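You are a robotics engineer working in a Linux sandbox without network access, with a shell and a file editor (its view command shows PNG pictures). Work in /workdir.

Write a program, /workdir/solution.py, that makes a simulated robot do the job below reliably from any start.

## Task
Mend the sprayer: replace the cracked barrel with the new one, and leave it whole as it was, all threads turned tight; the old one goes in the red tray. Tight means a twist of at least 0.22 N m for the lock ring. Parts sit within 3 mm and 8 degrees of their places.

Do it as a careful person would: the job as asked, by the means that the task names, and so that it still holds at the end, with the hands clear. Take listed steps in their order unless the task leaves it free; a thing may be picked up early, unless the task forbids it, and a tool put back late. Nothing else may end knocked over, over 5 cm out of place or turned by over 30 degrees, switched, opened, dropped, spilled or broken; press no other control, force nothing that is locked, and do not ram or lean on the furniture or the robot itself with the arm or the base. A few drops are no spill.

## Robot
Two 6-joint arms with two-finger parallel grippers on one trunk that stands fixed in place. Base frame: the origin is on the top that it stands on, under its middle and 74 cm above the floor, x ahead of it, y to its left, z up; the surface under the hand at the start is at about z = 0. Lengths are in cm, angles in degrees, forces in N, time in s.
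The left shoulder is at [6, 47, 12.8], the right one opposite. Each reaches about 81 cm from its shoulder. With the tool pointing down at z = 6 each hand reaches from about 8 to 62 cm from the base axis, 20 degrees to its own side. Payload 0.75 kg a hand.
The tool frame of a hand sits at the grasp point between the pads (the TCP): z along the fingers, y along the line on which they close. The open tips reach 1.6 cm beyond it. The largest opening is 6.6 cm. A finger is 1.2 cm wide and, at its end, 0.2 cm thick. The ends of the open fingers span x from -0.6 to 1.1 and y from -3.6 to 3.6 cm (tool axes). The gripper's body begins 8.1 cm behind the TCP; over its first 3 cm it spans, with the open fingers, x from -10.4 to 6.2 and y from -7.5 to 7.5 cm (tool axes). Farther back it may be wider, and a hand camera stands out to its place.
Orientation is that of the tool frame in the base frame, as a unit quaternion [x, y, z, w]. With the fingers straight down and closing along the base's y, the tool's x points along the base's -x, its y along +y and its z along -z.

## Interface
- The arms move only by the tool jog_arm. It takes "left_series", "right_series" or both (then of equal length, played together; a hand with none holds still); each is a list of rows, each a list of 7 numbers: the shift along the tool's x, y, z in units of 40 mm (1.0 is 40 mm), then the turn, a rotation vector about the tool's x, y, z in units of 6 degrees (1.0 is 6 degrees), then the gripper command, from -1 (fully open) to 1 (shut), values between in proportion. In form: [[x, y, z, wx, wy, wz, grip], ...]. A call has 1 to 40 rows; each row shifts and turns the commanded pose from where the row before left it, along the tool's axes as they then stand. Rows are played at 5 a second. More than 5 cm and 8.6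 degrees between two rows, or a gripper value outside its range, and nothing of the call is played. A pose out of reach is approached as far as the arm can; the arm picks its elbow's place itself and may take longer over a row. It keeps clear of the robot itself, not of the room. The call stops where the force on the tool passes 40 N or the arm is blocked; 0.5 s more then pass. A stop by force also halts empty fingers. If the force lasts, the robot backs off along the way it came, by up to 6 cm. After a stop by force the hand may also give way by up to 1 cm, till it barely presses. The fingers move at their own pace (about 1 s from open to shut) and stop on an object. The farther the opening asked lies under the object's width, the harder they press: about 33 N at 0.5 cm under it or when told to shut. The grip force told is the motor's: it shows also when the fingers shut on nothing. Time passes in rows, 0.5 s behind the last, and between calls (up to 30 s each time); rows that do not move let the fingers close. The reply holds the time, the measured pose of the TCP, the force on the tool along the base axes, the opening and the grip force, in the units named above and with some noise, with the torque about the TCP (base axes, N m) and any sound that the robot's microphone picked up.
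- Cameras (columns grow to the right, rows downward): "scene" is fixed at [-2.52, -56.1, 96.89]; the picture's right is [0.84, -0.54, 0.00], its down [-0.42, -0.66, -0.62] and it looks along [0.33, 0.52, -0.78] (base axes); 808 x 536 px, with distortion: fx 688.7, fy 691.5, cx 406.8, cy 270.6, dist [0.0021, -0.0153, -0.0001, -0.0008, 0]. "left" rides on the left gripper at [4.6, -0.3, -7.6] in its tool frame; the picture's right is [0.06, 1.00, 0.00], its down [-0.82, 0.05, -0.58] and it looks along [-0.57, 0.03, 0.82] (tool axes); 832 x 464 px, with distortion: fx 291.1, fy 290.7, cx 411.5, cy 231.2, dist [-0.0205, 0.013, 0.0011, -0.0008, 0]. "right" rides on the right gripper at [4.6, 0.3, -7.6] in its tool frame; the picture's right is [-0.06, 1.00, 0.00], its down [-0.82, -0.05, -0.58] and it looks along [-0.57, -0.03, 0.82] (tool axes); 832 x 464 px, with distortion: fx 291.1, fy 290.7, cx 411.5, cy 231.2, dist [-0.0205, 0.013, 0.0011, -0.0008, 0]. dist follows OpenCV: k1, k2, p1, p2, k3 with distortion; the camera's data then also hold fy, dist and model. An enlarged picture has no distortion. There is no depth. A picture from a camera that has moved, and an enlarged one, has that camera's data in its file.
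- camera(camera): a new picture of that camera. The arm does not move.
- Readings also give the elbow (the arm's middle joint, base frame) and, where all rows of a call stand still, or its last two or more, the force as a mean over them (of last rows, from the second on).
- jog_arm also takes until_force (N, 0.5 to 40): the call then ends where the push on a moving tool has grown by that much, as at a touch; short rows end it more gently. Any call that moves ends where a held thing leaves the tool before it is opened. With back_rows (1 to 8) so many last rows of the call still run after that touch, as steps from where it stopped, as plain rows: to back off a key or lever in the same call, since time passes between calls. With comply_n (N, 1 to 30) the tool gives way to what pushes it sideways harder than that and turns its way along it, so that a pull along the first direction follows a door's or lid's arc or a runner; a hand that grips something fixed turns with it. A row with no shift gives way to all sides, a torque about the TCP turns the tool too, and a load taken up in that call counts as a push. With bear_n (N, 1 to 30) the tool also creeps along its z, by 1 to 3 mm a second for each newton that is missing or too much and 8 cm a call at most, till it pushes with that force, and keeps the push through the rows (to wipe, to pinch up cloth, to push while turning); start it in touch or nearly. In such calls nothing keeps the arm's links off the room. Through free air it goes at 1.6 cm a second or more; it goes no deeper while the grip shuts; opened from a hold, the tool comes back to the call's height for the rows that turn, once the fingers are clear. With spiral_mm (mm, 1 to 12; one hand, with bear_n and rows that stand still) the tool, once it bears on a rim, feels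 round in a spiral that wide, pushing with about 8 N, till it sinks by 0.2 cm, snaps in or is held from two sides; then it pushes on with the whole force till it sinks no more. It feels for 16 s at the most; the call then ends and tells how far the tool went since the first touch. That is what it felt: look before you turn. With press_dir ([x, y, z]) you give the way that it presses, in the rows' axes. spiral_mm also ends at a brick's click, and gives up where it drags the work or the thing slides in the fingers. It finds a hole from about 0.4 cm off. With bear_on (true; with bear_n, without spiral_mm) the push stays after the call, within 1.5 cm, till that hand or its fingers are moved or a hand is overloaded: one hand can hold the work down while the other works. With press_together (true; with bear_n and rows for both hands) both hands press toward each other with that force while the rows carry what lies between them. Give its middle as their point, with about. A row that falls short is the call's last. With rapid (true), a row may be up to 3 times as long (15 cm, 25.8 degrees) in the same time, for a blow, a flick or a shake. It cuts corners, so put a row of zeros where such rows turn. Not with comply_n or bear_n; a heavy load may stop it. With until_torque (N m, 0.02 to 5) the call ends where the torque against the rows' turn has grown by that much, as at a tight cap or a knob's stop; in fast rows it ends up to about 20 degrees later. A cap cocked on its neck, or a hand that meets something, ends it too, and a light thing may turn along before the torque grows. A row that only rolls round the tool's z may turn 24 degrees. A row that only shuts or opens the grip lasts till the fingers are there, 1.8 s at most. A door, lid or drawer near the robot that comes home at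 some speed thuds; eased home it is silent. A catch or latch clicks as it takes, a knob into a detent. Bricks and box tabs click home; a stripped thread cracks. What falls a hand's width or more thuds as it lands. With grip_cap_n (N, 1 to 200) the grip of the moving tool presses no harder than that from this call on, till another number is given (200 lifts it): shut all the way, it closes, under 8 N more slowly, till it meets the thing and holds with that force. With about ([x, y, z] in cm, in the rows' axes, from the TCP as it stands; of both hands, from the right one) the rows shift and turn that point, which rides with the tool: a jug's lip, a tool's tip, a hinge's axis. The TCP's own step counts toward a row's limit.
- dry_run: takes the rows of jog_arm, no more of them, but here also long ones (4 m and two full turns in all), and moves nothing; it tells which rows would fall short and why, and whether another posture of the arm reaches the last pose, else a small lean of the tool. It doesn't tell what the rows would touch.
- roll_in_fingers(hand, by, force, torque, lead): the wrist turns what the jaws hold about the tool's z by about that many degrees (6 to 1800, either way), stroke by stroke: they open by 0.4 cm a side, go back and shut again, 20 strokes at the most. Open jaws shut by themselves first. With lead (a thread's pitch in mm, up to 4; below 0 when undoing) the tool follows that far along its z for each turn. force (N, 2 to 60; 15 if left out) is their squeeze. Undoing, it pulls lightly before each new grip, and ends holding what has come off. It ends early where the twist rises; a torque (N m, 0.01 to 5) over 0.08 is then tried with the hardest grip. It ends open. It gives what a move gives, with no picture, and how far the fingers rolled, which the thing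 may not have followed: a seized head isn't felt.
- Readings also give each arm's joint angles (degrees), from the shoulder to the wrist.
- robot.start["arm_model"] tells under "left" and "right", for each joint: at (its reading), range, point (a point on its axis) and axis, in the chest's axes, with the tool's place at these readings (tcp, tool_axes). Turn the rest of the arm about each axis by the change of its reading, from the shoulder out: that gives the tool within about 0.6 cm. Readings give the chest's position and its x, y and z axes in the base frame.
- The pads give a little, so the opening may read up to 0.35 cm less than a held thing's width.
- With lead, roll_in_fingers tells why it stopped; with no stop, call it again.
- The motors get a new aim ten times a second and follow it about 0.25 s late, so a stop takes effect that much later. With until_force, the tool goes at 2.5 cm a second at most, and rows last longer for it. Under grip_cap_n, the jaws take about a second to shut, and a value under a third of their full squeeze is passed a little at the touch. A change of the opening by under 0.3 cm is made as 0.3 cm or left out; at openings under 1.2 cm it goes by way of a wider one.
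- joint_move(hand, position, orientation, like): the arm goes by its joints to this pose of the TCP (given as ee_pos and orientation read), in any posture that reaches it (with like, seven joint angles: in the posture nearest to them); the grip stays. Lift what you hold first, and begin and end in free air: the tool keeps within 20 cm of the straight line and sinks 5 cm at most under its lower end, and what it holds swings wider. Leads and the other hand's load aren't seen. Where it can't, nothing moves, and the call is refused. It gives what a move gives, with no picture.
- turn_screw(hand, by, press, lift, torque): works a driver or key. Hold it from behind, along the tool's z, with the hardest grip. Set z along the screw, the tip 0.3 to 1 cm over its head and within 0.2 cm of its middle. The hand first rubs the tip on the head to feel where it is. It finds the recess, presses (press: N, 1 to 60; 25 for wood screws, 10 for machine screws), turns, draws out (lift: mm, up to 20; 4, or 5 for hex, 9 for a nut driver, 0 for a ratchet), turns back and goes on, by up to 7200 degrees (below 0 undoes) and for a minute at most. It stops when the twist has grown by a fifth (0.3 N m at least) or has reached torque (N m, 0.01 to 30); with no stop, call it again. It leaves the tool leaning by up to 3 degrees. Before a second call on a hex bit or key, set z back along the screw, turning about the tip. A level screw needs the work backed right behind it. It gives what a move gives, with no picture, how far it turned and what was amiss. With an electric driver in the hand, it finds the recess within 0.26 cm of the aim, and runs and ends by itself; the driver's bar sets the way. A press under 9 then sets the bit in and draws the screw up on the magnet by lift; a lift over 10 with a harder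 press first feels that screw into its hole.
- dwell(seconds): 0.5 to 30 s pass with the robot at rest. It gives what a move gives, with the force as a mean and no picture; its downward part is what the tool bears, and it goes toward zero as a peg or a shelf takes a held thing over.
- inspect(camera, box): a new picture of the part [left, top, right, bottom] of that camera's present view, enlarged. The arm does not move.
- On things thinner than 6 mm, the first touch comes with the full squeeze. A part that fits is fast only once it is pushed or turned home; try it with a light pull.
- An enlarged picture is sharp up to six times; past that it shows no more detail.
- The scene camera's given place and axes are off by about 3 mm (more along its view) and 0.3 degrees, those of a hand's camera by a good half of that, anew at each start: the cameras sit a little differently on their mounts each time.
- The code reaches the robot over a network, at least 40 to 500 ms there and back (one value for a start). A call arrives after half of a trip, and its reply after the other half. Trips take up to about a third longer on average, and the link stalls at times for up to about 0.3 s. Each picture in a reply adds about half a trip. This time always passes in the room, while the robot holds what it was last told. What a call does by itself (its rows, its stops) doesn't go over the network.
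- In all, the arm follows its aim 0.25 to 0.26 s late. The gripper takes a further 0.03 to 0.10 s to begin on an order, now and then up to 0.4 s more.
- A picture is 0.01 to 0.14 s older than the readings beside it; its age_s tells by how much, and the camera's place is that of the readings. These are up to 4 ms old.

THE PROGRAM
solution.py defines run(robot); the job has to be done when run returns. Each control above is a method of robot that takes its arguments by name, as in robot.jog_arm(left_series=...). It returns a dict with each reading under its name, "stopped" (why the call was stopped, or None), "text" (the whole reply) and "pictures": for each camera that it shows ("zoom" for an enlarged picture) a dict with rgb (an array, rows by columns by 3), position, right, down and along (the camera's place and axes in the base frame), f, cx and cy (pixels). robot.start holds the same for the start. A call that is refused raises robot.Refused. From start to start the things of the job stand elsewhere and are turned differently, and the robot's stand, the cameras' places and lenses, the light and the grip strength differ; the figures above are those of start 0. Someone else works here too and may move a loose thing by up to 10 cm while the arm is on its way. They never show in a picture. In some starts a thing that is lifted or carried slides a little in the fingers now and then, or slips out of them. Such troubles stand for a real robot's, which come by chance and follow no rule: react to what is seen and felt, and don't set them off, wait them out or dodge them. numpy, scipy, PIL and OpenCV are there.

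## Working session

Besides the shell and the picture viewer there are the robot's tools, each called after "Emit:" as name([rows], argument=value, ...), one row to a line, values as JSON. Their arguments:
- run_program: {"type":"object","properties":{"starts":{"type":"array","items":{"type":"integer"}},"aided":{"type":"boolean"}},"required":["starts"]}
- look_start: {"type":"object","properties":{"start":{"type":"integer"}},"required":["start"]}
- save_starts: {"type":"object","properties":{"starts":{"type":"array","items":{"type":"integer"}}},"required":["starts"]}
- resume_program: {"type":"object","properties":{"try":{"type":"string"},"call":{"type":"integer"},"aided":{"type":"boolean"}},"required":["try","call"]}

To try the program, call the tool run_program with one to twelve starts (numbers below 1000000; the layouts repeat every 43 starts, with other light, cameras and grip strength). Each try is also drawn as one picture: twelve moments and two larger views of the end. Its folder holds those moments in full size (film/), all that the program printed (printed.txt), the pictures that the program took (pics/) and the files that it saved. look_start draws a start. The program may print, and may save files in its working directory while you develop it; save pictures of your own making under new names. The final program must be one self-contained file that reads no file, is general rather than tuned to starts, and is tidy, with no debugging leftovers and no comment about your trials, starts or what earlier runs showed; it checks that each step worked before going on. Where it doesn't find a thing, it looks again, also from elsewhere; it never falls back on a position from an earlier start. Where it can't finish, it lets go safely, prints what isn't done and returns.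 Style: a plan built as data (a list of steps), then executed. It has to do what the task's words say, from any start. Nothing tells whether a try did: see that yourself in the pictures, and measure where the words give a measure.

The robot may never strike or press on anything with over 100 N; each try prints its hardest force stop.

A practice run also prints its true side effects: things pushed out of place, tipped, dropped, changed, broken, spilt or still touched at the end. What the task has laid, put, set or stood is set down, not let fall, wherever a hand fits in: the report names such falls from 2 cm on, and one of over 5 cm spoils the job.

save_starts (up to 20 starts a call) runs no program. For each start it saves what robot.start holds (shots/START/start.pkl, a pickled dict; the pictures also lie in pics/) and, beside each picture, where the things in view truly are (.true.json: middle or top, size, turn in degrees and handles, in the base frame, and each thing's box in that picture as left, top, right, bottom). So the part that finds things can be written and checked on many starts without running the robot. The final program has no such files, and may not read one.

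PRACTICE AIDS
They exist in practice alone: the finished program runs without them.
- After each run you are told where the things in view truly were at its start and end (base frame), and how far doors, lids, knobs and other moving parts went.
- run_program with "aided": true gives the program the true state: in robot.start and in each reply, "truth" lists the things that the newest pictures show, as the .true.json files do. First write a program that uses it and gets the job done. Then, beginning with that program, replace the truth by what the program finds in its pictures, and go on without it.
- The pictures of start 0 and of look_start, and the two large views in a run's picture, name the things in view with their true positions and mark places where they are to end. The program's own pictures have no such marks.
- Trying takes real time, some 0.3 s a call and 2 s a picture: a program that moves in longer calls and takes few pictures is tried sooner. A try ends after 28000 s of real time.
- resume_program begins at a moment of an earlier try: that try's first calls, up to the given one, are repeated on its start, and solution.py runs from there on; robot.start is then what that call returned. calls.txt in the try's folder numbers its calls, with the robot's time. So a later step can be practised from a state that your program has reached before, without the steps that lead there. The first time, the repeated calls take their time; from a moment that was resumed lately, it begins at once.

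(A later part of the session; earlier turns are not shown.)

```bash
cd /workdir/runs; grep "shut R" 0{25,27,31,33,35}_*/trace.txt | grep " w1.[12]" | cut -c1-200; awk '/STEP 10/,/STEP 11/' 035_start58/trace.txt | grep -v "locate\|errors" | cut -c1-150
```

```text
027_start87/trace.txt:161  313.9     shut R [200] None [26.    0.49  9.54] w1.26 F[-1.6 -2.   0.7] tw-0.03 q6 -134.5
027_start87/trace.txt:186  351.2     shut R [200] None [26.    0.7   9.97] w1.11 F[ 2.7  0.6 -0.1] tw0.03 q6 -134.9
027_start87/trace.txt:192  357.2     shut R [200] None [25.99  0.7   9.97] w1.11 F[2.7 1.7 0.2] tw0.02 q6 -135.0
027_start87/trace.txt:253  456.7     shut R [200] None [26.01  2.35  9.52] w1.29 F[0.7 0.  0.8] tw-0.01 q6 -141.8
225  423.0  === STEP 10 turn the lock ring tight real 767 s
225  423.0  tighten
225  423.0   install lock ring
225  423.0    look_for lock ring
225  423.0   grip_in_sprayer lock ring 150
225  423.0    hold_sprayer
226  428.6    travel L <[12.73  6.63 21.8 ] y-109 t179.9> off [ 0.07 -0.23  0.41] 0.4 q [ -81.   10.   78.    0.   91. -151.]
231  433.5    settle L 1 calls off [-0.    0.03  0.11] 0.2
232  434.7    shut L [200] None [12.76  6.58 17.02] w5.33 F[ 0.6 -3.3  6.9] tw-0.06 q6 -152.0
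233  435.7       NOTE jog_arm ['stopped in row 2 (left hand): the torque grew by the amount asked; the commanded pose is now the measured one']
233  435.7    roll L [70 10.00] True [12.94  6.6  17.01] w5.29 F[ 1.6  0.3 -0.3] tw-0.21 q6 -150.2
234  436.5    roll L [1.00 1.00] False [12.94  6.59 17.01] w5.26 F[ 0.2  1.6 -0.5] tw-0.11 q6 -150.2
235  437.2    roll L [1.00 1.00] False [12.95  6.61 17.01] w5.26 F[-0.2  5.6 -5.1] tw0.06 q6 -150.0
236  438.1    roll L [1.00 1.00] False [12.97  6.6  17.02] w5.26 F[ 0.1 -1.1  0.2] tw0.07 q6 -149.1
237  438.9    roll L [1.00 1.00] False [12.9   6.59 17.01] w5.26 F[ 1.2 -1.6 -0.4] tw0.05 q6 -148.0
238  439.6    roll L [1.00 1.00] False [12.92  6.59 17.01] w5.26 F[-0.2 -2.   0.1] tw0.02 q6 -146.8
239  440.4    roll L [1.00 1.00] False [12.9   6.59 17.02] w5.26 F[ 0.7 -2.1  0.7] tw-0.01 q6 -145.9
240  441.2    roll L [1.00 1.00] False [12.89  6.59 17.02] w5.26 F[-0.1  3.5 -0.7] tw0.01 q6 -144.7
241  442.0    roll L [1.00 1.00] False [12.89  6.58 17.02] w5.26 F[ 0.7  2.7 -0.4] tw0.02 q6 -144.1
242  442.8    roll L [1.00 1.00] False [12.89  6.58 17.02] w5.26 F[-0.2  3.  -1.2] tw0.02 q6 -142.9
243  443.6    roll L [1.00 1.00] False [12.88  6.6  17.08] w5.26 F[ 0.3  4.  -0.6] tw0.01 q6 -142.0
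244  444.4    roll L [1.00 1.00] False [12.89  6.57 17.07] w5.26 F[ 1.  -1.1  0.6] tw0.03 q6 -141.0
245  445.2    roll L [1.00 1.00] False [12.89  6.57 17.03] w5.26 F[ 0.3 -5.1  3.3] tw-0.01 q6 -139.6
246  446.1    roll L [1.00 1.00] False [12.88  6.58 17.02] w5.26 F[ 1.3 -1.   0.8] tw0.04 q6 -139.1
247  446.8    roll L [1.00 1.00] False [12.87  6.58 17.01] w5.26 F[ 0.3  3.  -0.7] tw-0.02 q6 -137.9
248  447.6    roll L [1.00 1.00] False [12.89  6.59 17.02] w5.26 F[-0.2  3.5 -1.9] tw0.02 q6 -136.7
249  448.5    roll L [1.00 1.00] False [12.88  6.58 17.02] w5.26 F[-0.1  3.6 -0.6] tw0.03 q6 -136.1
250  449.3    roll L [1.00 1.00] False [12.88  6.58 17.02] w5.26 F[-0.2  4.1 -1. ] tw0.00 q6 -135.0
251  450.1    roll L [1.00 1.00] False [12.88  6.57 17.02] w5.26 F[-0.3  4.1 -1.4] tw0.03 q6 -133.7
252  450.9    roll L [1.00 1.00] False [12.88  6.58 17.  ] w5.26 F[ 0.6 -5.   4.9] tw-0.01 q6 -132.7
253  451.7    roll L [1.00 1.00] False [12.88  6.58 17.01] w5.26 F[ 0.6 -2.3 -0.7] tw0.10 q6 -132.3
254  452.5    roll L [1.00 1.00] False [12.88  6.59 17.  ] w5.26 F[ 0.2 -0.7  0.2] tw0.09 q6 -131.2
255  453.3    roll L [1.00 1.00] False [12.87  6.59 17.  ] w5.26 F[ 1.2 -3.4  2.2] tw0.03 q6 -130.2
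256  454.1    roll L [1.00 1.00] False [12.87  6.59 17.  ] w5.26 F[ 1.3 -3.9  2.7] tw0.04 q6 -129.3
257  454.9    roll L [1.00 1.00] False [12.87  6.61 17.01] w5.26 F[ 0.1 -1.2 -0.3] tw0.07 q6 -128.3
258  455.6    roll L [1.00 1.00] False [12.87  6.6  17.  ] w5.26 F[ 1.3 -0.3  1.6] tw0.07 q6 -127.1
259  456.4    roll L [1.00 1.00] False [12.86  6.6  17.  ] w5.26 F[ 0.8 -4.9  3.1] tw0.04 q6 -126.2
260  457.2    roll L [1.00 1.00] False [12.86  6.61 17.  ] w5.26 F[1.9 0.5 0.5] tw0.08 q6 -125.1
261  458.0    roll L [1.00 1.00] False [12.86  6.61 17.  ] w5.26 F[-0.1  0.8 -0.5] tw0.07 q6 -124.1
262  458.8    roll L [1.00 1.00] False [12.86  6.61 17.  ] w5.26 F[ 0.8 -3.5  2.8] tw0.09 q6 -123.2
263  459.6    roll L [1.00 1.00] False [12.85  6.61 17.  ] w5.26 F[ 0.5 -1.7 -0.6] tw0.10 q6 -122.2
264  460.4    roll L [1.00 1.00] False [12.85  6.62 16.99] w5.26 F[ 0.4 -1.9 -0.7] tw0.07 q6 -121.3
265  461.2    roll L [1.00 1.00] False [12.85  6.62 17.  ] w5.26 F[ 0.   1.1 -1.3] tw0.08 q6 -120.5
266  462.0    roll L [1.00 1.00] False [12.85  6.62 16.99] w5.26 F[ 0.5 -4.3  5.3] tw0.02 q6 -118.7
267  462.8    roll L [1.00 1.00] False [12.86  6.62 16.99] w5.26 F[-0.6  3.2 -0.6] tw0.05 q6 -118.2
268  463.6    roll L [1.00 1.00] False [12.85  6.62 16.99] w5.26 F[ 0.8  3.2 -0.9] tw0.06 q6 -117.3
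269  465.6    roll L [70 10.00] False [12.8   6.7  16.96] w5.26 F[-1.6  4.5  3.4] tw-0.01 q6 -46.9
270  467.6    roll L [70 10.00] False [12.96  6.69 16.93] w5.26 F[ 1.3 -1.  12.7] tw0.02 q6 23.1
271  469.6    roll L [70 10.00] False [13.13  6.64 16.81] w5.26 F[0.7 2.5 5.2] tw0.00 q6 93.0
272  471.0    roll L [36.97 10.00] False [13.14  6.52 16.78] w5.26 F[ 1.8 -2.9 10. ] tw0.04 q6 129.8
272  471.0   stroke False wound 282 [-0.01  0.02  0.    0.04]
273  472.0   open L [] None [12.86  6.55 16.51] w6.59 F[ 0.7 -0.4  4. ] tw0.03 q6 130.6
275  477.6   roll L [-280.13] False [12.76  6.35 21.17] w6.59 F[ 0.8 -3.4  0.1] tw-0.00 q6 -149.6
275  477.6   grip_in_sprayer lock ring 150
275  477.6    hold_sprayer
276  478.4    travel L <[12.79  6.56 21.8 ] y-109 t179.8> off [-0.07 -0.06 -0.39] 0.6 q [ -81.   10.   80.    0.   90. -152.]
281  483.1    settle L 1 calls off [ 0.   -0.07  0.08] 0.6
282  484.5    shut L [200] None [12.89  6.48 16.85] w5.26 F[-0.9  2.3  3.9] tw-0.02 q6 -151.9
283  486.4    roll L [70 10.00] False [12.87  6.59 16.81] w5.26 F[-1.2  3.6  4.8] tw0.02 q6 -82.5
284  488.5    roll L [70 10.00] False [12.91  6.6  16.78] w5.26 F[-0.5  6.6  2.4] tw0.05 q6 -12.6
285  492.1    roll L [45 3.00] False [12.9   6.62 16.73] w5.26 F[ 1.2 -0.4  7.4] tw0.04 q6 32.4
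286  495.7    roll L [45 3.00] False [12.99  6.6  16.69] w5.26 F[0.2 2.5 4.8] tw0.04 q6 77.6
287  499.3    roll L [45 3.00] False [13.02  6.55 16.65] w5.26 F[0.1 4.4 1.4] tw0.03 q6 122.4
287  499.3   stroke False wound 556 [-0.01  0.02  0.    0.04  0.02  0.05  0.04  0.04  0.03]
288  500.3   open L [] None [13.01  6.54 16.62] w6.59 F[-0.6  4.1  0.8] tw-0.03 q6 123.0
290  505.7   roll L [-273.03] False [13.02  6.44 22.02] w6.59 F[ 0.4 -1.8 -1.3] tw-0.01 q6 -149.6
290  505.7   grip_in_sprayer lock ring 150
290  505.7    hold_sprayer
291  506.6    travel L <[12.97  6.58 21.8 ] y-109 t179.4> off [-0.03 -0.07  0.19] 0.3 q [ -80.    9.   79.    0.   90. -152.]
296  511.3    settle L 1 calls off [-0.   -0.08  0.04] 0.4
297  512.7    shut L [200] None [12.9   6.49 16.47] w5.29 F[ 0.4 -4.   8. ] tw-0.04 q6 -151.3
298  517.9    roll L [45 3.00] False [12.89  6.55 16.42] w5.29 F[-0.3 -0.9  5. ] tw0.05 q6 -106.5
299  521.6    roll L [45 3.00] False [12.86  6.6  16.38] w5.29 F[-0.1 -0.3  6.3] tw0.02 q6 -61.5
300  525.2    roll L [45 3.00] False [12.93  6.65 16.34] w5.29 F[-1.3  5.3 -0.7] tw0.09 q6 -16.6
301  528.8    roll L [45 3.00] False [13.    6.67 16.32] w5.29 F[-0.9 10.5  0.2] tw0.09 q6 28.5
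302  530.0       NOTE jog_arm ['stopped in row 4 (left hand): the torque grew by the amount asked; the commanded pose is now the measured one']
302  530.0    roll L [45 3.00] True [12.99  6.67 16.32] w5.26 F[ 0.1 -0.2  1. ] tw-0.13 q6 32.3
303  530.8    roll L [1.00 1.00] False [12.99  6.67 16.32] w5.26 F[ 0.5 -1.4  0.5] tw0.05 q6 31.9
304  531.6    roll L [1.00 1.00] False [12.99  6.67 16.32] w5.26 F[ 1.  -0.3  0.8] tw0.12 q6 32.5
305  532.4    roll L [1.00 1.00] False [13.01  6.68 16.32] w5.26 F[-0.9  0.6  0.5] tw0.24 q6 33.2
306  533.1    roll L [1.00 1.00] False [13.05  6.69 16.32] w5.26 F[-1.5  5.8 -3.3] tw0.24 q6 33.8
307  534.0    roll L [1.00 1.00] False [13.07  6.68 16.3 ] w5.26 F[-1.1  0.1  2. ] tw0.33 q6 34.5
308  534.7    roll L [1.00 1.00] False [13.11  6.68 16.3 ] w5.26 F[-0.3  2.9 -0.5] tw0.32 q6 35.5
309  535.5    roll L [1.00 1.00] False [13.15  6.69 16.32] w5.26 F[ 0.2  3.5 -0.5] tw0.35 q6 36.4
310  536.3    roll L [1.00 1.00] False [13.22  6.73 16.31] w5.22 F[-0.8  3.5 -0.9] tw0.33 q6 37.3
311  537.1    roll L [1.00 1.00] False [13.26  6.73 16.32] w5.22 F[0.4 2.3 0. ] tw0.41 q6 38.2
311  537.1   stroke True wound 746 [-0.01  0.02  0.    0.04  0.02  0.05  0.04  0.04  0.03  0.05  0.02  0.09  0.09]
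312  538.1   open L [] None [13.11  6.7  16.31] w6.59 F[-0.3  1.5 -0.6] tw0.01 q6 40.3
313  540.1  PRINT done: turn the lock ring tight
313  540.1  === STEP 11 put in the plunger real 986 s
```

Emit:
run_program(starts=[106,107,108,109,110,111,112,113,114,115,116,117], aided=true)

```text
start 106: the program ran to its end; ended at 731 s after 329 calls; force stops 0; side effects: none; picture: runs/036_start106/film.png
truly, at the start (base frame, cm): hand sprayer middle [24.1, -11.8, 7.9], turned -132.0 degrees; barrel middle [30.4, -36.5, 1.7], turned 4.0 degrees; dosing cup middle [24.2, -11.7, 18.5], turned -132.0 degrees; lock ring middle [24.2, -11.7, 15.9], turned -132.0 degrees; scrap top [30.2, 13.8, 0.4], turned -118.0 degrees; trap funnel middle [22.8, -45.1, 2.2], turned -91.0 degrees; trap bucket middle [29.4, -60.0, 4.3], turned -90.0 degrees; trap roof middle [38.4, -45.0, 0.9], turned -90.0 degrees; leaflet middle [56.5, -60.0, 13.3], turned -90.0 degrees; lure basket middle [23.9, -77.5, 2.2], turned -90.0 degrees
truly, at the end (base frame, cm): hand sprayer middle [23.2, -12.2, 7.9], turned -130.0 degrees; dosing cup middle [23.3, -12.0, 18.5], turned -127.0 degrees; lock ring middle [23.3, -12.1, 15.9], turned 174.0 degrees; cracked barrel middle [29.6, 14.1, 5.7], turned -74.0 degrees; scrap top [30.3, 13.8, 0.4], turned -118.0 degrees; trap funnel middle [22.8, -45.1, 2.2], turned -91.0 degrees; trap bucket middle [29.4, -60.0, 4.3], turned -90.0 degrees; trap roof middle [38.4, -45.0, 0.9], turned -90.0 degrees; leaflet middle [56.5, -60.0, 13.3], turned -90.0 degrees; lure basket middle [23.9, -77.5, 2.2], turned -90.0 degrees

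start 107: the program ran to its end; ended at 623 s after 322 calls; force stops 0; side effects: none; picture: runs/036_start107/film.png
truly, at the start (base frame, cm): hand sprayer middle [22.5, -16.4, 7.9], turned -88.0 degrees; barrel middle [37.9, -8.3, 5.3], turned 67.0 degrees; dosing cup middle [22.5, -16.3, 18.5], turned -88.0 degrees; lock ring middle [22.5, -16.3, 15.9], turned -88.0 degrees; scrap top [24.4, 7.7, 0.4], turned -88.0 degrees; trap funnel middle [27.9, -45.0, 2.2], turned -90.0 degrees; trap bucket middle [34.4, -60.0, 4.3], turned -90.0 degrees; trap roof middle [43.4, -45.0, 0.9], turned -90.0 degrees; leaflet middle [61.5, -60.0, 13.3], turned -90.0 degrees; leaflet middle [62.5, 46.0, 69.3], turned -90.0 degrees
truly, at the end (base frame, cm): hand sprayer middle [23.5, -16.2, 7.9], turned -89.0 degrees; dosing cup middle [23.5, -16.1, 18.5], turned -91.0 degrees; lock ring middle [23.5, -16.1, 15.9], turned -93.0 degrees; cracked barrel middle [24.4, 7.7, 5.7], turned -72.0 degrees; scrap top [24.4, 7.7, 0.4], turned -88.0 degrees; trap funnel middle [27.9, -45.0, 2.2], turned -90.0 degrees; trap bucket middle [34.4, -60.0, 4.3], turned -90.0 degrees; trap roof middle [43.4, -45.0, 0.9], turned -90.0 degrees; leaflet middle [61.5, -60.0, 13.3], turned -90.0 degrees; lure basket middle [28.9, -77.5, 2.2], turned -90.0 degrees

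start 108: the program ran to its end; ended at 609 s after 323 calls; force stops 0; side effects: none; picture: runs/036_start108/film.png
truly, at the start (base frame, cm): hand sprayer middle [24.7, 4.8, 7.9], turned -124.0 degrees; barrel middle [23.3, -13.5, 5.3], turned 10.0 degrees; dosing cup middle [24.8, 4.9, 18.5], turned -124.0 degrees; lock ring middle [24.8, 4.9, 15.9], turned -124.0 degrees; scrap top [26.6, 27.5, 0.4], turned -86.0 degrees; trap bucket middle [29.4, -40.0, 4.3], turned -90.0 degrees; red tray middle [26.6, 27.5, 1.2], turned -86.0 degrees; lure basket middle [23.9, -57.5, 2.2], turned -90.0 degrees; leaflet middle [56.5, -40.0, 13.3], turned -90.0 degrees; leaflet middle [54.8, 12.4, 13.3], turned -93.0 degrees; trap funnel middle [22.9, -25.0, 2.2], turned -90.0 degrees; trap roof middle [38.4, -25.0, 0.9], turned -90.0 degrees
truly, at the end (base frame, cm): hand sprayer middle [25.0, 5.5, 7.9], turned -124.0 degrees; dosing cup middle [25.1, 5.6, 18.5], turned -124.0 degrees; lock ring middle [25.1, 5.6, 15.9], turned -128.0 degrees; cracked barrel middle [26.6, 27.5, 5.7], turned -130.0 degrees; scrap top [26.6, 27.5, 0.4], turned -86.0 degrees; trap bucket middle [29.4, -40.0, 4.3], turned -90.0 degrees; lure basket middle [23.9, -57.5, 2.2], turned -90.0 degrees; leaflet middle [56.5, -40.0, 13.3], turned -90.0 degrees; trap funnel middle [22.9, -25.0, 2.2], turned -90.0 degrees; red tray middle [26.6, 27.5, 1.2], turned -86.0 degrees; trap roof middle [38.4, -25.0, 0.9], turned -90.0 degrees

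start 109: the program ran to its end; ended at 614 s after 302 calls; force stops 1, the hardest at 40 N; side effects: none; picture: runs/036_start109/film.png
truly, at the start (base frame, cm): hand sprayer middle [25.8, 6.4, 7.9], turned -113.0 degrees; barrel middle [43.3, -13.6, 5.3], turned 128.0 degrees; dosing cup middle [25.9, 6.5, 18.5], turned -113.0 degrees; lock ring middle [25.9, 6.5, 15.9], turned -113.0 degrees; scrap top [16.8, 28.8, 0.4], turned -96.0 degrees; trap bucket middle [24.4, -45.0, 4.3], turned -90.0 degrees; leaflet middle [51.5, -45.0, 13.3], turned -90.0 degrees; leaflet middle [50.2, 14.7, 13.3], turned -95.0 degrees; trap roof middle [33.4, -30.0, 0.9], turned -90.0 degrees; trap funnel middle [17.9, -30.0, 2.2], turned -90.0 degrees; red tray middle [16.8, 28.8, 1.2], turned -96.0 degrees
truly, at the end (base frame, cm): hand sprayer middle [26.2, 6.8, 7.9], turned -113.0 degrees; dosing cup middle [26.3, 7.0, 18.5], turned -112.0 degrees; lock ring middle [26.3, 6.9, 15.9], turned -138.0 degrees; cracked barrel middle [16.8, 28.7, 5.7], turned -110.0 degrees; scrap top [16.8, 28.8, 0.4], turned -96.0 degrees; trap bucket middle [24.4, -45.0, 4.3], turned -90.0 degrees; leaflet middle [51.5, -45.0, 13.3], turned -90.0 degrees; lure basket middle [18.9, -62.5, 2.2], turned -90.0 degrees; trap funnel middle [17.9, -30.0, 2.2], turned -90.0 degrees; trap roof middle [33.4, -30.0, 0.9], turned -90.0 degrees; red tray middle [16.8, 28.8, 1.2], turned -96.0 degrees; leaflet middle [52.5, 61.0, 69.3], turned -90.0 degrees
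put the cracked barrel in the red tray: the left arm was stopped: stopped in row 13 (left hand): the force on the tool passed its limit at 40 N (the readings are from after the stop); the commanded pose is now the measured one

start 110: the program ran to its end; ended at 598 s after 315 calls; force stops 0; side effects: none; picture: runs/036_start110/film.png
truly, at the start (base frame, cm): hand sprayer middle [25.0, 2.8, 7.9], turned -109.0 degrees; barrel middle [13.1, -14.4, 5.3], turned -89.0 degrees; dosing cup middle [25.1, 2.9, 18.5], turned -109.0 degrees; lock ring middle [25.1, 2.9, 15.9], turned -109.0 degrees; scrap top [25.4, 27.7, 0.4], turned -123.0 degrees; trap bucket middle [29.4, -45.0, 4.3], turned -90.0 degrees; red tray middle [25.4, 27.7, 1.2], turned -123.0 degrees; lure basket middle [23.9, -62.5, 2.2], turned -90.0 degrees; trap funnel middle [22.9, -30.0, 2.2], turned -90.0 degrees; leaflet middle [56.5, -45.0, 13.3], turned -90.0 degrees; leaflet middle [52.4, 5.4, 13.3], turned -91.0 degrees; trap roof middle [38.4, -30.0, 0.9], turned -90.0 degrees
truly, at the end (base frame, cm): hand sprayer middle [24.3, 3.1, 7.9], turned -109.0 degrees; dosing cup middle [24.4, 3.2, 18.5], turned -109.0 degrees; lock ring middle [24.4, 3.2, 15.9], turned -129.0 degrees; cracked barrel middle [24.0, 28.5, 5.7], turned -79.0 degrees; scrap top [25.4, 27.7, 0.4], turned -123.0 degrees; trap bucket middle [29.4, -45.0, 4.3], turned -90.0 degrees; lure basket middle [23.9, -62.5, 2.2], turned -90.0 degrees; trap funnel middle [22.9, -30.0, 2.2], turned -90.0 degrees; leaflet middle [56.5, -45.0, 13.3], turned -90.0 degrees; trap roof middle [38.4, -30.0, 0.9], turned -90.0 degrees; red tray middle [25.4, 27.7, 1.2], turned -123.0 degrees
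put on the dosing cup: the dosing cup isn't where it was

start 111: the program ran to its end; ended at 597 s after 331 calls; force stops 0; side effects: none; picture: runs/036_start111/film.png
truly, at the start (base frame, cm): hand sprayer middle [20.1, -5.0, 7.9], turned -100.0 degrees; barrel middle [13.7, -22.7, 5.3], turned -64.0 degrees; dosing cup middle [20.1, -4.9, 18.5], turned -100.0 degrees; lock ring middle [20.1, -4.9, 15.9], turned -100.0 degrees; scrap top [16.1, 16.9, 0.4], turned -78.0 degrees; trap bucket middle [24.4, -50.0, 4.3], turned -90.0 degrees; leaflet middle [51.5, -50.0, 13.3], turned -90.0 degrees; trap roof middle [33.4, -35.0, 0.9], turned -90.0 degrees; trap funnel middle [17.9, -35.0, 2.2], turned -90.0 degrees
truly, at the end (base frame, cm): hand sprayer middle [20.0, -4.8, 7.9], turned -99.0 degrees; dosing cup middle [20.0, -4.6, 18.5], turned -99.0 degrees; lock ring middle [20.0, -4.6, 15.9], turned -113.0 degrees; cracked barrel middle [16.2, 17.1, 5.7], turned -92.0 degrees; scrap top [16.1, 16.9, 0.4], turned -78.0 degrees; trap bucket middle [24.4, -50.0, 4.3], turned -90.0 degrees; leaflet middle [51.5, -50.0, 13.3], turned -90.0 degrees; trap funnel middle [17.9, -35.0, 2.2], turned -90.0 degrees; trap roof middle [33.4, -35.0, 0.9], turned -90.0 degrees; lure basket middle [18.9, -67.5, 2.2], turned -90.0 degrees
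put on the lock ring: the lock ring isn't where it was

start 112: the program ran to its end; ended at 558 s after 309 calls; force stops 0; side effects: none; picture: runs/036_start112/film.png
truly, at the start (base frame, cm): hand sprayer middle [19.9, -9.8, 7.9], turned -100.0 degrees; barrel middle [32.1, -36.8, 1.8], turned -14.0 degrees; dosing cup middle [19.9, -9.6, 18.5], turned -100.0 degrees; lock ring middle [19.9, -9.6, 15.9], turned -100.0 degrees; scrap top [26.3, 11.6, 0.4], turned -80.0 degrees; trap funnel middle [22.9, -45.0, 2.2], turned -90.0 degrees; trap bucket middle [29.4, -60.0, 4.3], turned -90.0 degrees; trap roof middle [38.4, -45.0, 0.9], turned -90.0 degrees; leaflet middle [56.5, -60.0, 13.3], turned -90.0 degrees; leaflet middle [57.5, 46.0, 69.3], turned -90.0 degrees; lure basket middle [23.9, -77.5, 2.2], turned -90.0 degrees
truly, at the end (base frame, cm): hand sprayer middle [19.3, -9.6, 7.9], turned -99.0 degrees; dosing cup middle [19.3, -9.5, 18.5], turned -98.0 degrees; lock ring middle [19.3, -9.5, 15.9], turned -119.0 degrees; cracked barrel middle [26.2, 11.6, 5.7], turned -64.0 degrees; scrap top [26.3, 11.6, 0.4], turned -80.0 degrees; trap funnel middle [22.9, -45.0, 2.2], turned -90.0 degrees; trap bucket middle [29.4, -60.0, 4.3], turned -90.0 degrees; trap roof middle [38.4, -45.0, 0.9], turned -90.0 degrees; leaflet middle [56.5, -60.0, 13.3], turned -90.0 degrees; leaflet middle [57.5, 46.0, 69.3], turned -90.0 degrees; lure basket middle [23.9, -77.5, 2.2], turned -90.0 degrees

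start 113: the program ran to its end; ended at 639 s after 323 calls; force stops 0; side effects: none; picture: runs/036_start113/film.png
truly, at the start (base frame, cm): hand sprayer middle [31.5, 7.5, 7.9], turned -20.0 degrees; barrel middle [19.6, -13.3, 5.3], turned 145.0 degrees; dosing cup middle [31.4, 7.6, 18.5], turned -20.0 degrees; lock ring middle [31.4, 7.6, 15.9], turned -20.0 degrees; scrap top [32.6, 28.1, 0.4], turned -112.0 degrees; trap bucket middle [34.4, -40.0, 4.3], turned -90.0 degrees; lure basket middle [28.9, -57.5, 2.2], turned -90.0 degrees; red tray middle [32.6, 28.1, 1.2], turned -112.0 degrees; trap funnel middle [27.9, -25.0, 2.2], turned -90.0 degrees; leaflet middle [60.1, 22.7, 13.3], turned -86.0 degrees; leaflet middle [61.5, -40.0, 13.3], turned -90.0 degrees; trap roof middle [43.4, -25.0, 0.9], turned -90.0 degrees
truly, at the end (base frame, cm): hand sprayer middle [32.2, 6.7, 7.9], turned -21.0 degrees; dosing cup middle [32.0, 6.8, 18.5], turned -21.0 degrees; lock ring middle [32.0, 6.8, 15.9], turned -52.0 degrees; cracked barrel middle [31.1, 28.8, 5.7], turned 22.0 degrees; scrap top [32.6, 28.1, 0.4], turned -112.0 degrees; trap bucket middle [34.4, -40.0, 4.3], turned -90.0 degrees; lure basket middle [28.9, -57.5, 2.2], turned -90.0 degrees; red tray middle [32.6, 28.1, 1.2], turned -112.0 degrees; trap funnel middle [27.9, -25.0, 2.2], turned -90.0 degrees; leaflet middle [61.5, -40.0, 13.3], turned -90.0 degrees; trap roof middle [43.4, -25.0, 0.9], turned -90.0 degrees

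start 114: the program ran to its end; ended at 572 s after 317 calls; force stops 0; side effects: none; picture: runs/036_start114/film.png
truly, at the start (base frame, cm): hand sprayer middle [26.8, -2.1, 7.9], turned -113.0 degrees; barrel middle [30.2, -27.0, 2.0], turned 3.0 degrees; dosing cup middle [26.9, -2.0, 18.5], turned -113.0 degrees; lock ring middle [26.9, -2.0, 15.9], turned -113.0 degrees; scrap top [19.3, 18.9, 0.4], turned -77.0 degrees; trap bucket middle [24.4, -50.0, 4.3], turned -90.0 degrees; leaflet middle [51.5, -50.0, 13.3], turned -90.0 degrees; trap roof middle [33.4, -35.0, 0.9], turned -90.0 degrees; trap funnel middle [17.9, -35.0, 2.2], turned -90.0 degrees; red tray middle [19.3, 18.9, 1.2], turned -77.0 degrees
truly, at the end (base frame, cm): hand sprayer middle [25.8, -2.6, 7.9], turned -112.0 degrees; dosing cup middle [25.9, -2.4, 18.5], turned 33.0 degrees; lock ring middle [25.8, -2.5, 15.9], turned -118.0 degrees; cracked barrel middle [19.2, 18.8, 5.7], turned -122.0 degrees; scrap top [19.3, 18.9, 0.4], turned -77.0 degrees; trap bucket middle [24.4, -50.0, 4.3], turned -90.0 degrees; leaflet middle [51.5, -50.0, 13.3], turned -90.0 degrees; trap funnel middle [17.9, -35.0, 2.2], turned -90.0 degrees; trap roof middle [33.4, -35.0, 0.9], turned -90.0 degrees; lure basket middle [18.9, -67.5, 2.2], turned -90.0 degrees; red tray middle [19.3, 18.9, 1.2], turned -77.0 degrees
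put on the dosing cup: the dosing cup isn't where it was

start 115: the program ran to its end; ended at 621 s after 305 calls; force stops 0; side effects: none; picture: runs/036_start115/film.png
truly, at the start (base frame, cm): hand sprayer middle [28.2, 3.4, 7.9], turned -91.0 degrees; barrel middle [11.7, -5.9, 5.3], turned 101.0 degrees; dosing cup middle [28.2, 3.5, 18.5], turned -91.0 degrees; lock ring middle [28.2, 3.5, 15.9], turned -91.0 degrees; scrap top [20.3, 27.6, 0.4], turned -104.0 degrees; trap bucket middle [24.4, -45.0, 4.3], turned -90.0 degrees; leaflet middle [51.5, -45.0, 13.3], turned -90.0 degrees; leaflet middle [49.7, 4.9, 13.3], turned -87.0 degrees; red tray middle [20.3, 27.6, 1.2], turned -104.0 degrees; trap roof middle [33.4, -30.0, 0.9], turned -90.0 degrees; trap funnel middle [17.9, -30.0, 2.2], turned -90.0 degrees
truly, at the end (base frame, cm): hand sprayer middle [28.8, 2.9, 7.9], turned -92.0 degrees; dosing cup middle [28.9, 3.0, 18.5], turned -96.0 degrees; lock ring middle [28.8, 3.0, 15.9], turned -95.0 degrees; cracked barrel middle [20.4, 27.5, 5.7], turned -92.0 degrees; scrap top [20.3, 27.6, 0.4], turned -104.0 degrees; trap bucket middle [24.4, -45.0, 4.3], turned -90.0 degrees; leaflet middle [51.5, -45.0, 13.3], turned -90.0 degrees; lure basket middle [18.9, -62.5, 2.2], turned -90.0 degrees; trap funnel middle [17.9, -30.0, 2.2], turned -90.0 degrees; trap roof middle [33.4, -30.0, 0.9], turned -90.0 degrees; red tray middle [20.3, 27.6, 1.2], turned -104.0 degrees

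start 116: the program ran to its end; ended at 531 s after 301 calls; force stops 0; side effects: none; picture: runs/036_start116/film.png
truly, at the start (base frame, cm): hand sprayer middle [21.2, -6.0, 7.9], turned -92.0 degrees; barrel middle [8.9, -13.9, 5.3], turned 25.0 degrees; dosing cup middle [21.2, -5.9, 18.5], turned -92.0 degrees; lock ring middle [21.2, -5.9, 15.9], turned -92.0 degrees; scrap top [18.8, 14.0, 0.4], turned -88.0 degrees; trap bucket middle [24.4, -50.0, 4.3], turned -90.0 degrees; leaflet middle [51.5, -50.0, 13.3], turned -90.0 degrees; trap roof middle [33.4, -35.0, 0.9], turned -90.0 degrees; trap funnel middle [17.9, -35.0, 2.2], turned -90.0 degrees; lure basket middle [18.9, -67.5, 2.2], turned -90.0 degrees; leaflet middle [52.5, 56.0, 69.3], turned -90.0 degrees
truly, at the end (base frame, cm): hand sprayer middle [22.2, -6.2, 7.9], turned -93.0 degrees; dosing cup middle [22.2, -6.0, 18.5], turned -93.0 degrees; lock ring middle [22.2, -6.0, 15.9], turned -110.0 degrees; cracked barrel middle [18.8, 13.8, 5.7], turned -42.0 degrees; scrap top [18.8, 14.0, 0.4], turned -88.0 degrees; trap bucket middle [24.4, -50.0, 4.3], turned -90.0 degrees; leaflet middle [51.5, -50.0, 13.3], turned -90.0 degrees; trap funnel middle [17.9, -35.0, 2.2], turned -90.0 degrees; trap roof middle [33.4, -35.0, 0.9], turned -90.0 degrees; lure basket middle [18.9, -67.5, 2.2], turned -90.0 degrees; leaflet middle [52.5, 56.0, 69.3], turned -90.0 degrees

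start 117: the program ran to its end; ended at 638 s after 331 calls; force stops 0; side effects: none; picture: runs/036_start117/film.png
truly, at the start (base frame, cm): hand sprayer middle [23.2, 12.3, 7.9], turned -64.0 degrees; barrel middle [18.4, -11.5, 5.3], turned -161.0 degrees; dosing cup middle [23.1, 12.4, 18.5], turned -64.0 degrees; lock ring middle [23.1, 12.4, 15.9], turned -64.0 degrees; scrap top [41.7, 8.8, 0.4], turned 12.0 degrees; trap bucket middle [34.4, -45.0, 4.3], turned -90.0 degrees; lure basket middle [28.9, -62.5, 2.2], turned -90.0 degrees; trap funnel middle [27.9, -30.0, 2.2], turned -90.0 degrees; red tray middle [41.7, 8.8, 1.2], turned 12.0 degrees; trap roof middle [43.4, -30.0, 0.9], turned -90.0 degrees; leaflet middle [61.5, -45.0, 13.3], turned -90.0 degrees; leaflet middle [60.0, 9.6, 13.3], turned -91.0 degrees
truly, at the end (base frame, cm): hand sprayer middle [23.0, 12.6, 7.9], turned -68.0 degrees; dosing cup middle [22.9, 12.8, 18.5], turned -68.0 degrees; lock ring middle [22.9, 12.8, 15.9], turned -71.0 degrees; cracked barrel middle [41.8, 8.6, 5.7], turned -63.0 degrees; scrap top [41.7, 8.8, 0.4], turned 12.0 degrees; trap bucket middle [34.4, -45.0, 4.3], turned -90.0 degrees; lure basket middle [28.9, -62.5, 2.2], turned -90.0 degrees; trap funnel middle [27.9, -30.0, 2.2], turned -90.0 degrees; trap roof middle [43.4, -30.0, 0.9], turned -90.0 degrees; leaflet middle [61.5, -45.0, 13.3], turned -90.0 degrees
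bring the new barrel within reach: the fingers didn't close on the new barrel
```

```bash
cd /workdir/runs; awk '/STEP 7/,/STEP 8/' 036_start109/trace.txt | grep -v errors | cut -c1-220; echo; awk '/STEP 2/,/STEP 3/' 036_start117/trace.txt | grep -v errors | cut -c1-200 | head -40; grep -h "=== STEP" 036_start106/trace.txt | cut -c1-70; for d in 036_*; do echo "$d $(grep -h 'stroke True' $d/trace.txt | awk '{print $6}') $(grep -h 'take_handle' $d/trace.txt | sed 's/.*take_handle//' | tr '\n' ';')"; done
```

```text
128  272.2  === STEP 7 put the cracked barrel in the red tray real 431 s
128  272.2  discard cracked barrel
128  272.2   look_for cracked barrel
128  272.2   grip_in_sprayer cracked barrel
128  272.2    hold_sprayer
129  276.3       NOTE jog_arm ['stopped in row 13 (left hand): the force on the tool passed its limit at 40 N (the readings are from after the stop); the commanded pose is now the measured one']
129  276.3     TROUBLE the left arm was stopped: stopped in row 13 (left hand): the force on the tool passed its limit at 40 N (the readings are from after the stop); the commanded pose is now the measured one
129  276.3  PRINT put the cracked barrel in the red tray: the left arm was stopped: stopped in row 13 (left hand): the force on the tool passed its limit at 40 N (the readings are from after the stop); the commanded pose
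129  276.3  recover
130  277.3   open L [] None [42.36 48.54 38.11] w6.60 F[-1.1 -1.1 -0.2] tw-0.05 q6 -6.0
130  277.3  === STEP 7 put the cracked barrel in the red tray real 439 s
130  277.3  discard cracked barrel
130  277.3   look_for cracked barrel
130  277.3   grip_in_sprayer cracked barrel
130  277.3    hold_sprayer
131  281.0    travel L <[25.61 10.41 21.8 ] y113 t179.2> off [ 0.5   0.34 -0.4 ] 1.5 q [-62.  11.  79.   2.  90.   5.]
132  281.0    locate sprayer m0.90 q0.91 s0.87 [25.44 10.38  7.73] y-111.8 t0.4 TRUE [25.8, 10.6, 7.9] y-113 t0
134  283.3    locate sprayer m0.90 q0.90 s0.87 [25.42 10.43  7.72] y-111.8 t0.3 TRUE [25.8, 10.6, 7.9] y-113 t0
136  286.8    settle L 1 calls off [0.04 0.08 0.01] 0.3
137  288.6    shut L [200] None [25.49 10.55 17.86] w2.77 F[-0.8  0.5  3.5] tw-0.02 q6 5.3
137  288.6   lift_out cracked barrel
137  288.6    eases_to 15.90 0.10
139  294.8     bear L [4.00 4.00] 4.28 [25.53 10.52 22.25] w2.77 F[-3.4  4.7 -8.7] tw0.03 q6 5.4
140  299.4     bear L [4.00 3.86] 4.39 [25.45 10.62 26.64] w2.77 F[-6.4 10.9 -8.1] tw0.04 q6 5.5
141  301.5     bear L [4.00 1.20] 1.29 [25.43 10.67 27.93] w2.77 F[-6.3 11.2 -8.9] tw-0.06 q6 5.5
142  302.9   put_in_tray L
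143  306.3    travel L <[16.85 28.   16.61] y116 t180.0> off [-0.08 -0.18  0.05] 0.3 q [-61. -25. 126.  -0.  79.   4.]
144  306.3    locate red tray m0.98 q0.99 s0.59 [16.43 28.57  1.1 ] y84.9 t0.5 TRUE [16.8, 28.8, 1.2] y-96 t0
144  306.3    hold q1.00 s0.85 /1 foot [ 0.01  0.15 10.74] axis [  0.34  -0.5  -57.3 ] mid [16.83 27.91 11.22] TRUE [17.2, 28.1, 11.4] y-110 t1 h 6.15
144  306.3    set_down L <[16.43 28.57 -0.29] y-64 t0.0>
145  309.1     settle L 1 calls off [ 0.06 -0.03 -0.07] 0.3
147  314.3     bear L [3.00 3.50] 0.32 [16.53 28.38 11.  ] w2.77 F[ 1.5 -3.   7.8] tw-0.01 q6 4.2
148  316.2     open L [5.75] None [16.53 28.38 11.01] w5.78 F[-1.1  1.4 -1.4] tw0.02 q6 4.0
150  318.6     locate cracked barrel m0.88 q0.88 s0.81 [16.54 28.51  5.38] y-64.1 t0.3 TRUE [16.8, 28.7, 5.7] y-110 t0
150  318.6   keep_in_tray cracked barrel
150  318.6     find red tray
151  321.4      travel L <[10.52 39.02 21.  ] y120 t180.0> off [ 0.14 -0.36  0.46] 1.3 q [-61. -53. 132.   0. 100.  -1.]
152  321.4      locate red tray m0.91 q0.92 s0.86 [16.63 28.05  0.39] y85.7 t4.6 TRUE [16.8, 28.8, 1.2] y-96 t0
152  321.4     find cracked barrel
153  323.4      travel L <[10.6  38.93 21.  ] y120 t180.0> off [ 0.02  0.07 -0.02] 0.4 q [-60. -53. 133.  -0. 100.   0.]
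154  323.4      locate cracked barrel m0.78 q0.79 s0.81 [16.88 28.04  4.8 ] y-64.2 t2.3 TRUE [16.8, 28.7, 5.7] y-110 t0
154  323.4    in tray True [ 0.   -0.26  5.61]
154  323.4  PRINT done: put the cracked barrel in the red tray
154  323.4  === STEP 8 put in the new barrel real 492 s

 13   31.1  === STEP 2 bring the new barrel within reach real 54 s
 13   31.1  bring new barrel
 13   31.1   take_for new barrel <bound method Handling.parking of <<run_path>.Job object at 0x7f83eaab1d30>>
 13   31.1    pick_up L new barrel <[ 18.91 -10.83  -0.91] y-75 t0.0> <[-0.06  0.   11.06] y180 t165.0>
 14   36.5     travel R <[ 29. -47.  33.] y180 t180.0> off [ 0.06  0.14 -0.78] 1.4 q [  0. -21.  93.   0. 109.  -0.]
 15   41.1     travel L <[18.43 -9.02 16.92] y105 t165.0> off [ 0.03  0.22 -0.7 ] 1.5 q [-78.  36.  50.   2.  80.  -3.]
 16   41.1     locate new barrel m0.98 q0.99 s1.00 [ 18.81 -11.67   5.12] y-75.1 t0.5 TRUE [18.4, -11.5, 5.3] y-161 t0
 18   44.5     settle L 1 calls off [ 0.05 -0.22  0.04] 0.1
 19   44.5     locate new barrel m0.95 q0.96 s1.00 [ 18.79 -11.57   5.26] y-75.1 t0.4 TRUE [18.4, -11.5, 5.3] y-161 t0
 21   47.9     settle L 1 calls off [-0.05  0.1  -0.25] 0.4
 22   49.5     shut L [200] None [ 18.65 -11.48  10.64] w3.66 F[-3.9 18.4  0. ] tw0.03 q6 -2.4
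 23   50.7     open L [5.75] None [ 18.67 -11.5   10.36] w5.77 F[ 1.4 -9.2  3.3] tw0.02 q6 -2.4
 27   56.3     settle L 4 calls off [-0.05 -0.02 -0.17] 0.1
 28   58.0     shut L [200] None [ 18.6  -11.47  10.22] w3.70 F[  2.7 -12.6   4.4] tw-0.03 q6 -2.6
 28   58.0     TROUBLE the fingers didn't close on the new barrel
 28   58.0  PRINT bring the new barrel within reach: the fingers didn't close on the new barrel
 28   58.0  recover
 29   59.3   open L [] None [ 18.59 -11.44  10.18] w6.59 F[  3.2 -11.7   2.9] tw0.00 q6 -2.6
 31   62.6   open R [] None [ 28.99 -46.86  32.56] w6.59 F[ 1.7 -0.3 -0.1] tw-0.02 q6 -0.1
 31   62.6   find sprayer
 32   65.6    travel L <[17.98 23.21 27.  ] y117 t180.0> off [0.2  0.15 0.95] 2.7 q [-62. -19.  99.  -1.  97.   1.]
 33   65.6    locate sprayer m0.96 q0.96 s1.00 [23.42 12.39  7.92] y-63.5 t0.4 TRUE [23.2, 12.3, 7.9] y-64 t0
 33   65.6  === STEP 2 bring the new barrel within reach real 75 s
 33   65.6  bring new barrel
 33   65.6   take_for new barrel <bound method Handling.parking of <<run_path>.Job object at 0x7f83eaab1d30>>
 33   65.6    pick_up L new barrel <[ 18.79 -11.57  -0.04] y-105 t0.0> <[-0.2   0.   11.14] y180 t155.0>
 34   70.3     travel L <[19.61 -8.52 17.44] y75 t155.0> off [-0.26  0.9  -0.55] 1.4 q [-72.  28.  64. -14.  68.  36.]
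 35   70.3     locate new barrel m0.99 q0.99 s1.00 [ 18.5  -11.68   5.06] y-105.1 t0.1 TRUE [18.1, -11.5, 5.3] y-150 t0
 37   74.0     settle L 1 calls off [-0.07 -0.15  0.17] 0.3
 38   74.0     locate new barrel m0.98 q0.98 s1.00 [ 18.52 -11.57   5.22] y-105.1 t0.2 TRUE [18.1, -11.5, 5.3] y-150 t0
 41   78.8     settle L 2 calls off [-0.03  0.05 -0.18] 0.3
 42   80.4     shut L [200] None [ 18.55 -11.27  10.77] w3.66 F[-0.7  3.6  2.2] tw0.03 q6 36.4
 43   81.8     open L [5.75] None [ 18.55 -11.27  10.74] w5.74 F[-0.7  4.   1. ] tw-0.02 q6 36.4
 46   86.0     settle L 3 calls off [ 0.04 -0.03  0.02] 0.2
 47   87.7     shut L [200] None [ 18.61 -11.3   11.18] w2.77 F[ 0.9 -5.  -0.2] tw-0.01 q6 35.9
 48   89.5   park L
 49   98.0    travel L <[31.82 29.1  15.14] y150 t155.0> off [0.02 0.15 0.81] 3.0 q [-35. -23. 131.   1.  46.  -6.]
 50   98.0    hold q1.00 s0.87 /1 foot [ 4.45 -0.05 10.15] axis [-23.32   0.26 -52.34] mid [32.04 28.86 10.18] TRUE [31.8, 28.6, 10.3] y-75 t3 h 4.89
 50   98.0    set_down L <[32. 29.  0.] y-30 t0.0>
 51  100.3     settle L 1 calls off [ 0.02 -0.11  0.15] 0.3
  0    0.0  === STEP 0 look over the table real 1 s
 12   29.4  === STEP 1 choose a place to work real 56 s
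 12   29.4  === STEP 2 bring the new barrel within reach real 63 s
 31   80.9  === STEP 3 slide the sprayer there and steady it real 102 
 46  121.4  === STEP 4 take off the dosing cup real 158 s
 66  162.7  === STEP 5 take out the plunger real 244 s
 87  211.9  === STEP 6 unscrew the lock ring real 325 s
133  315.0  === STEP 7 put the cracked barrel in the red tray real 512
156  365.4  === STEP 8 put in the new barrel real 573 s
200  460.2  === STEP 9 put on the lock ring real 683 s
223  506.3  === STEP 10 turn the lock ring tight real 751 s
271  607.9  === STEP 11 put in the plunger real 939 s
292  653.0  === STEP 12 put on the dosing cup real 1003 s
313  693.2  === STEP 13 slide the sprayer back real 1074 s
323  717.8  === STEP 14 see that the cracked barrel is still in the tr
328  727.3  === STEP 15 take the hands clear real 1114 s
036_start106 726  aside 60 pitch 15 r -1.7;
036_start107 726  aside 30 pitch 15 r 1.1;
036_start108 722  aside -15 pitch 15 r 2.1;
036_start109 725  aside -30 pitch 15 r 1.6;
036_start110 727  aside -30 pitch 15 r 1.1;
036_start111 731  aside 15 pitch 15 r 0.6; aside 30 pitch 50 r 2.4;
036_start112 727  aside 30 pitch 15 r 0.5;
036_start113 727  aside -60 pitch 15 r -1.1;
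036_start114 730  aside -30 pitch 15 r 1.3;
036_start115 725  aside 0 pitch 15 r 0.8;
036_start116 726  aside 15 pitch 15 r 1.0;
036_start117 730  aside 0 pitch 15 r 2.6;
```

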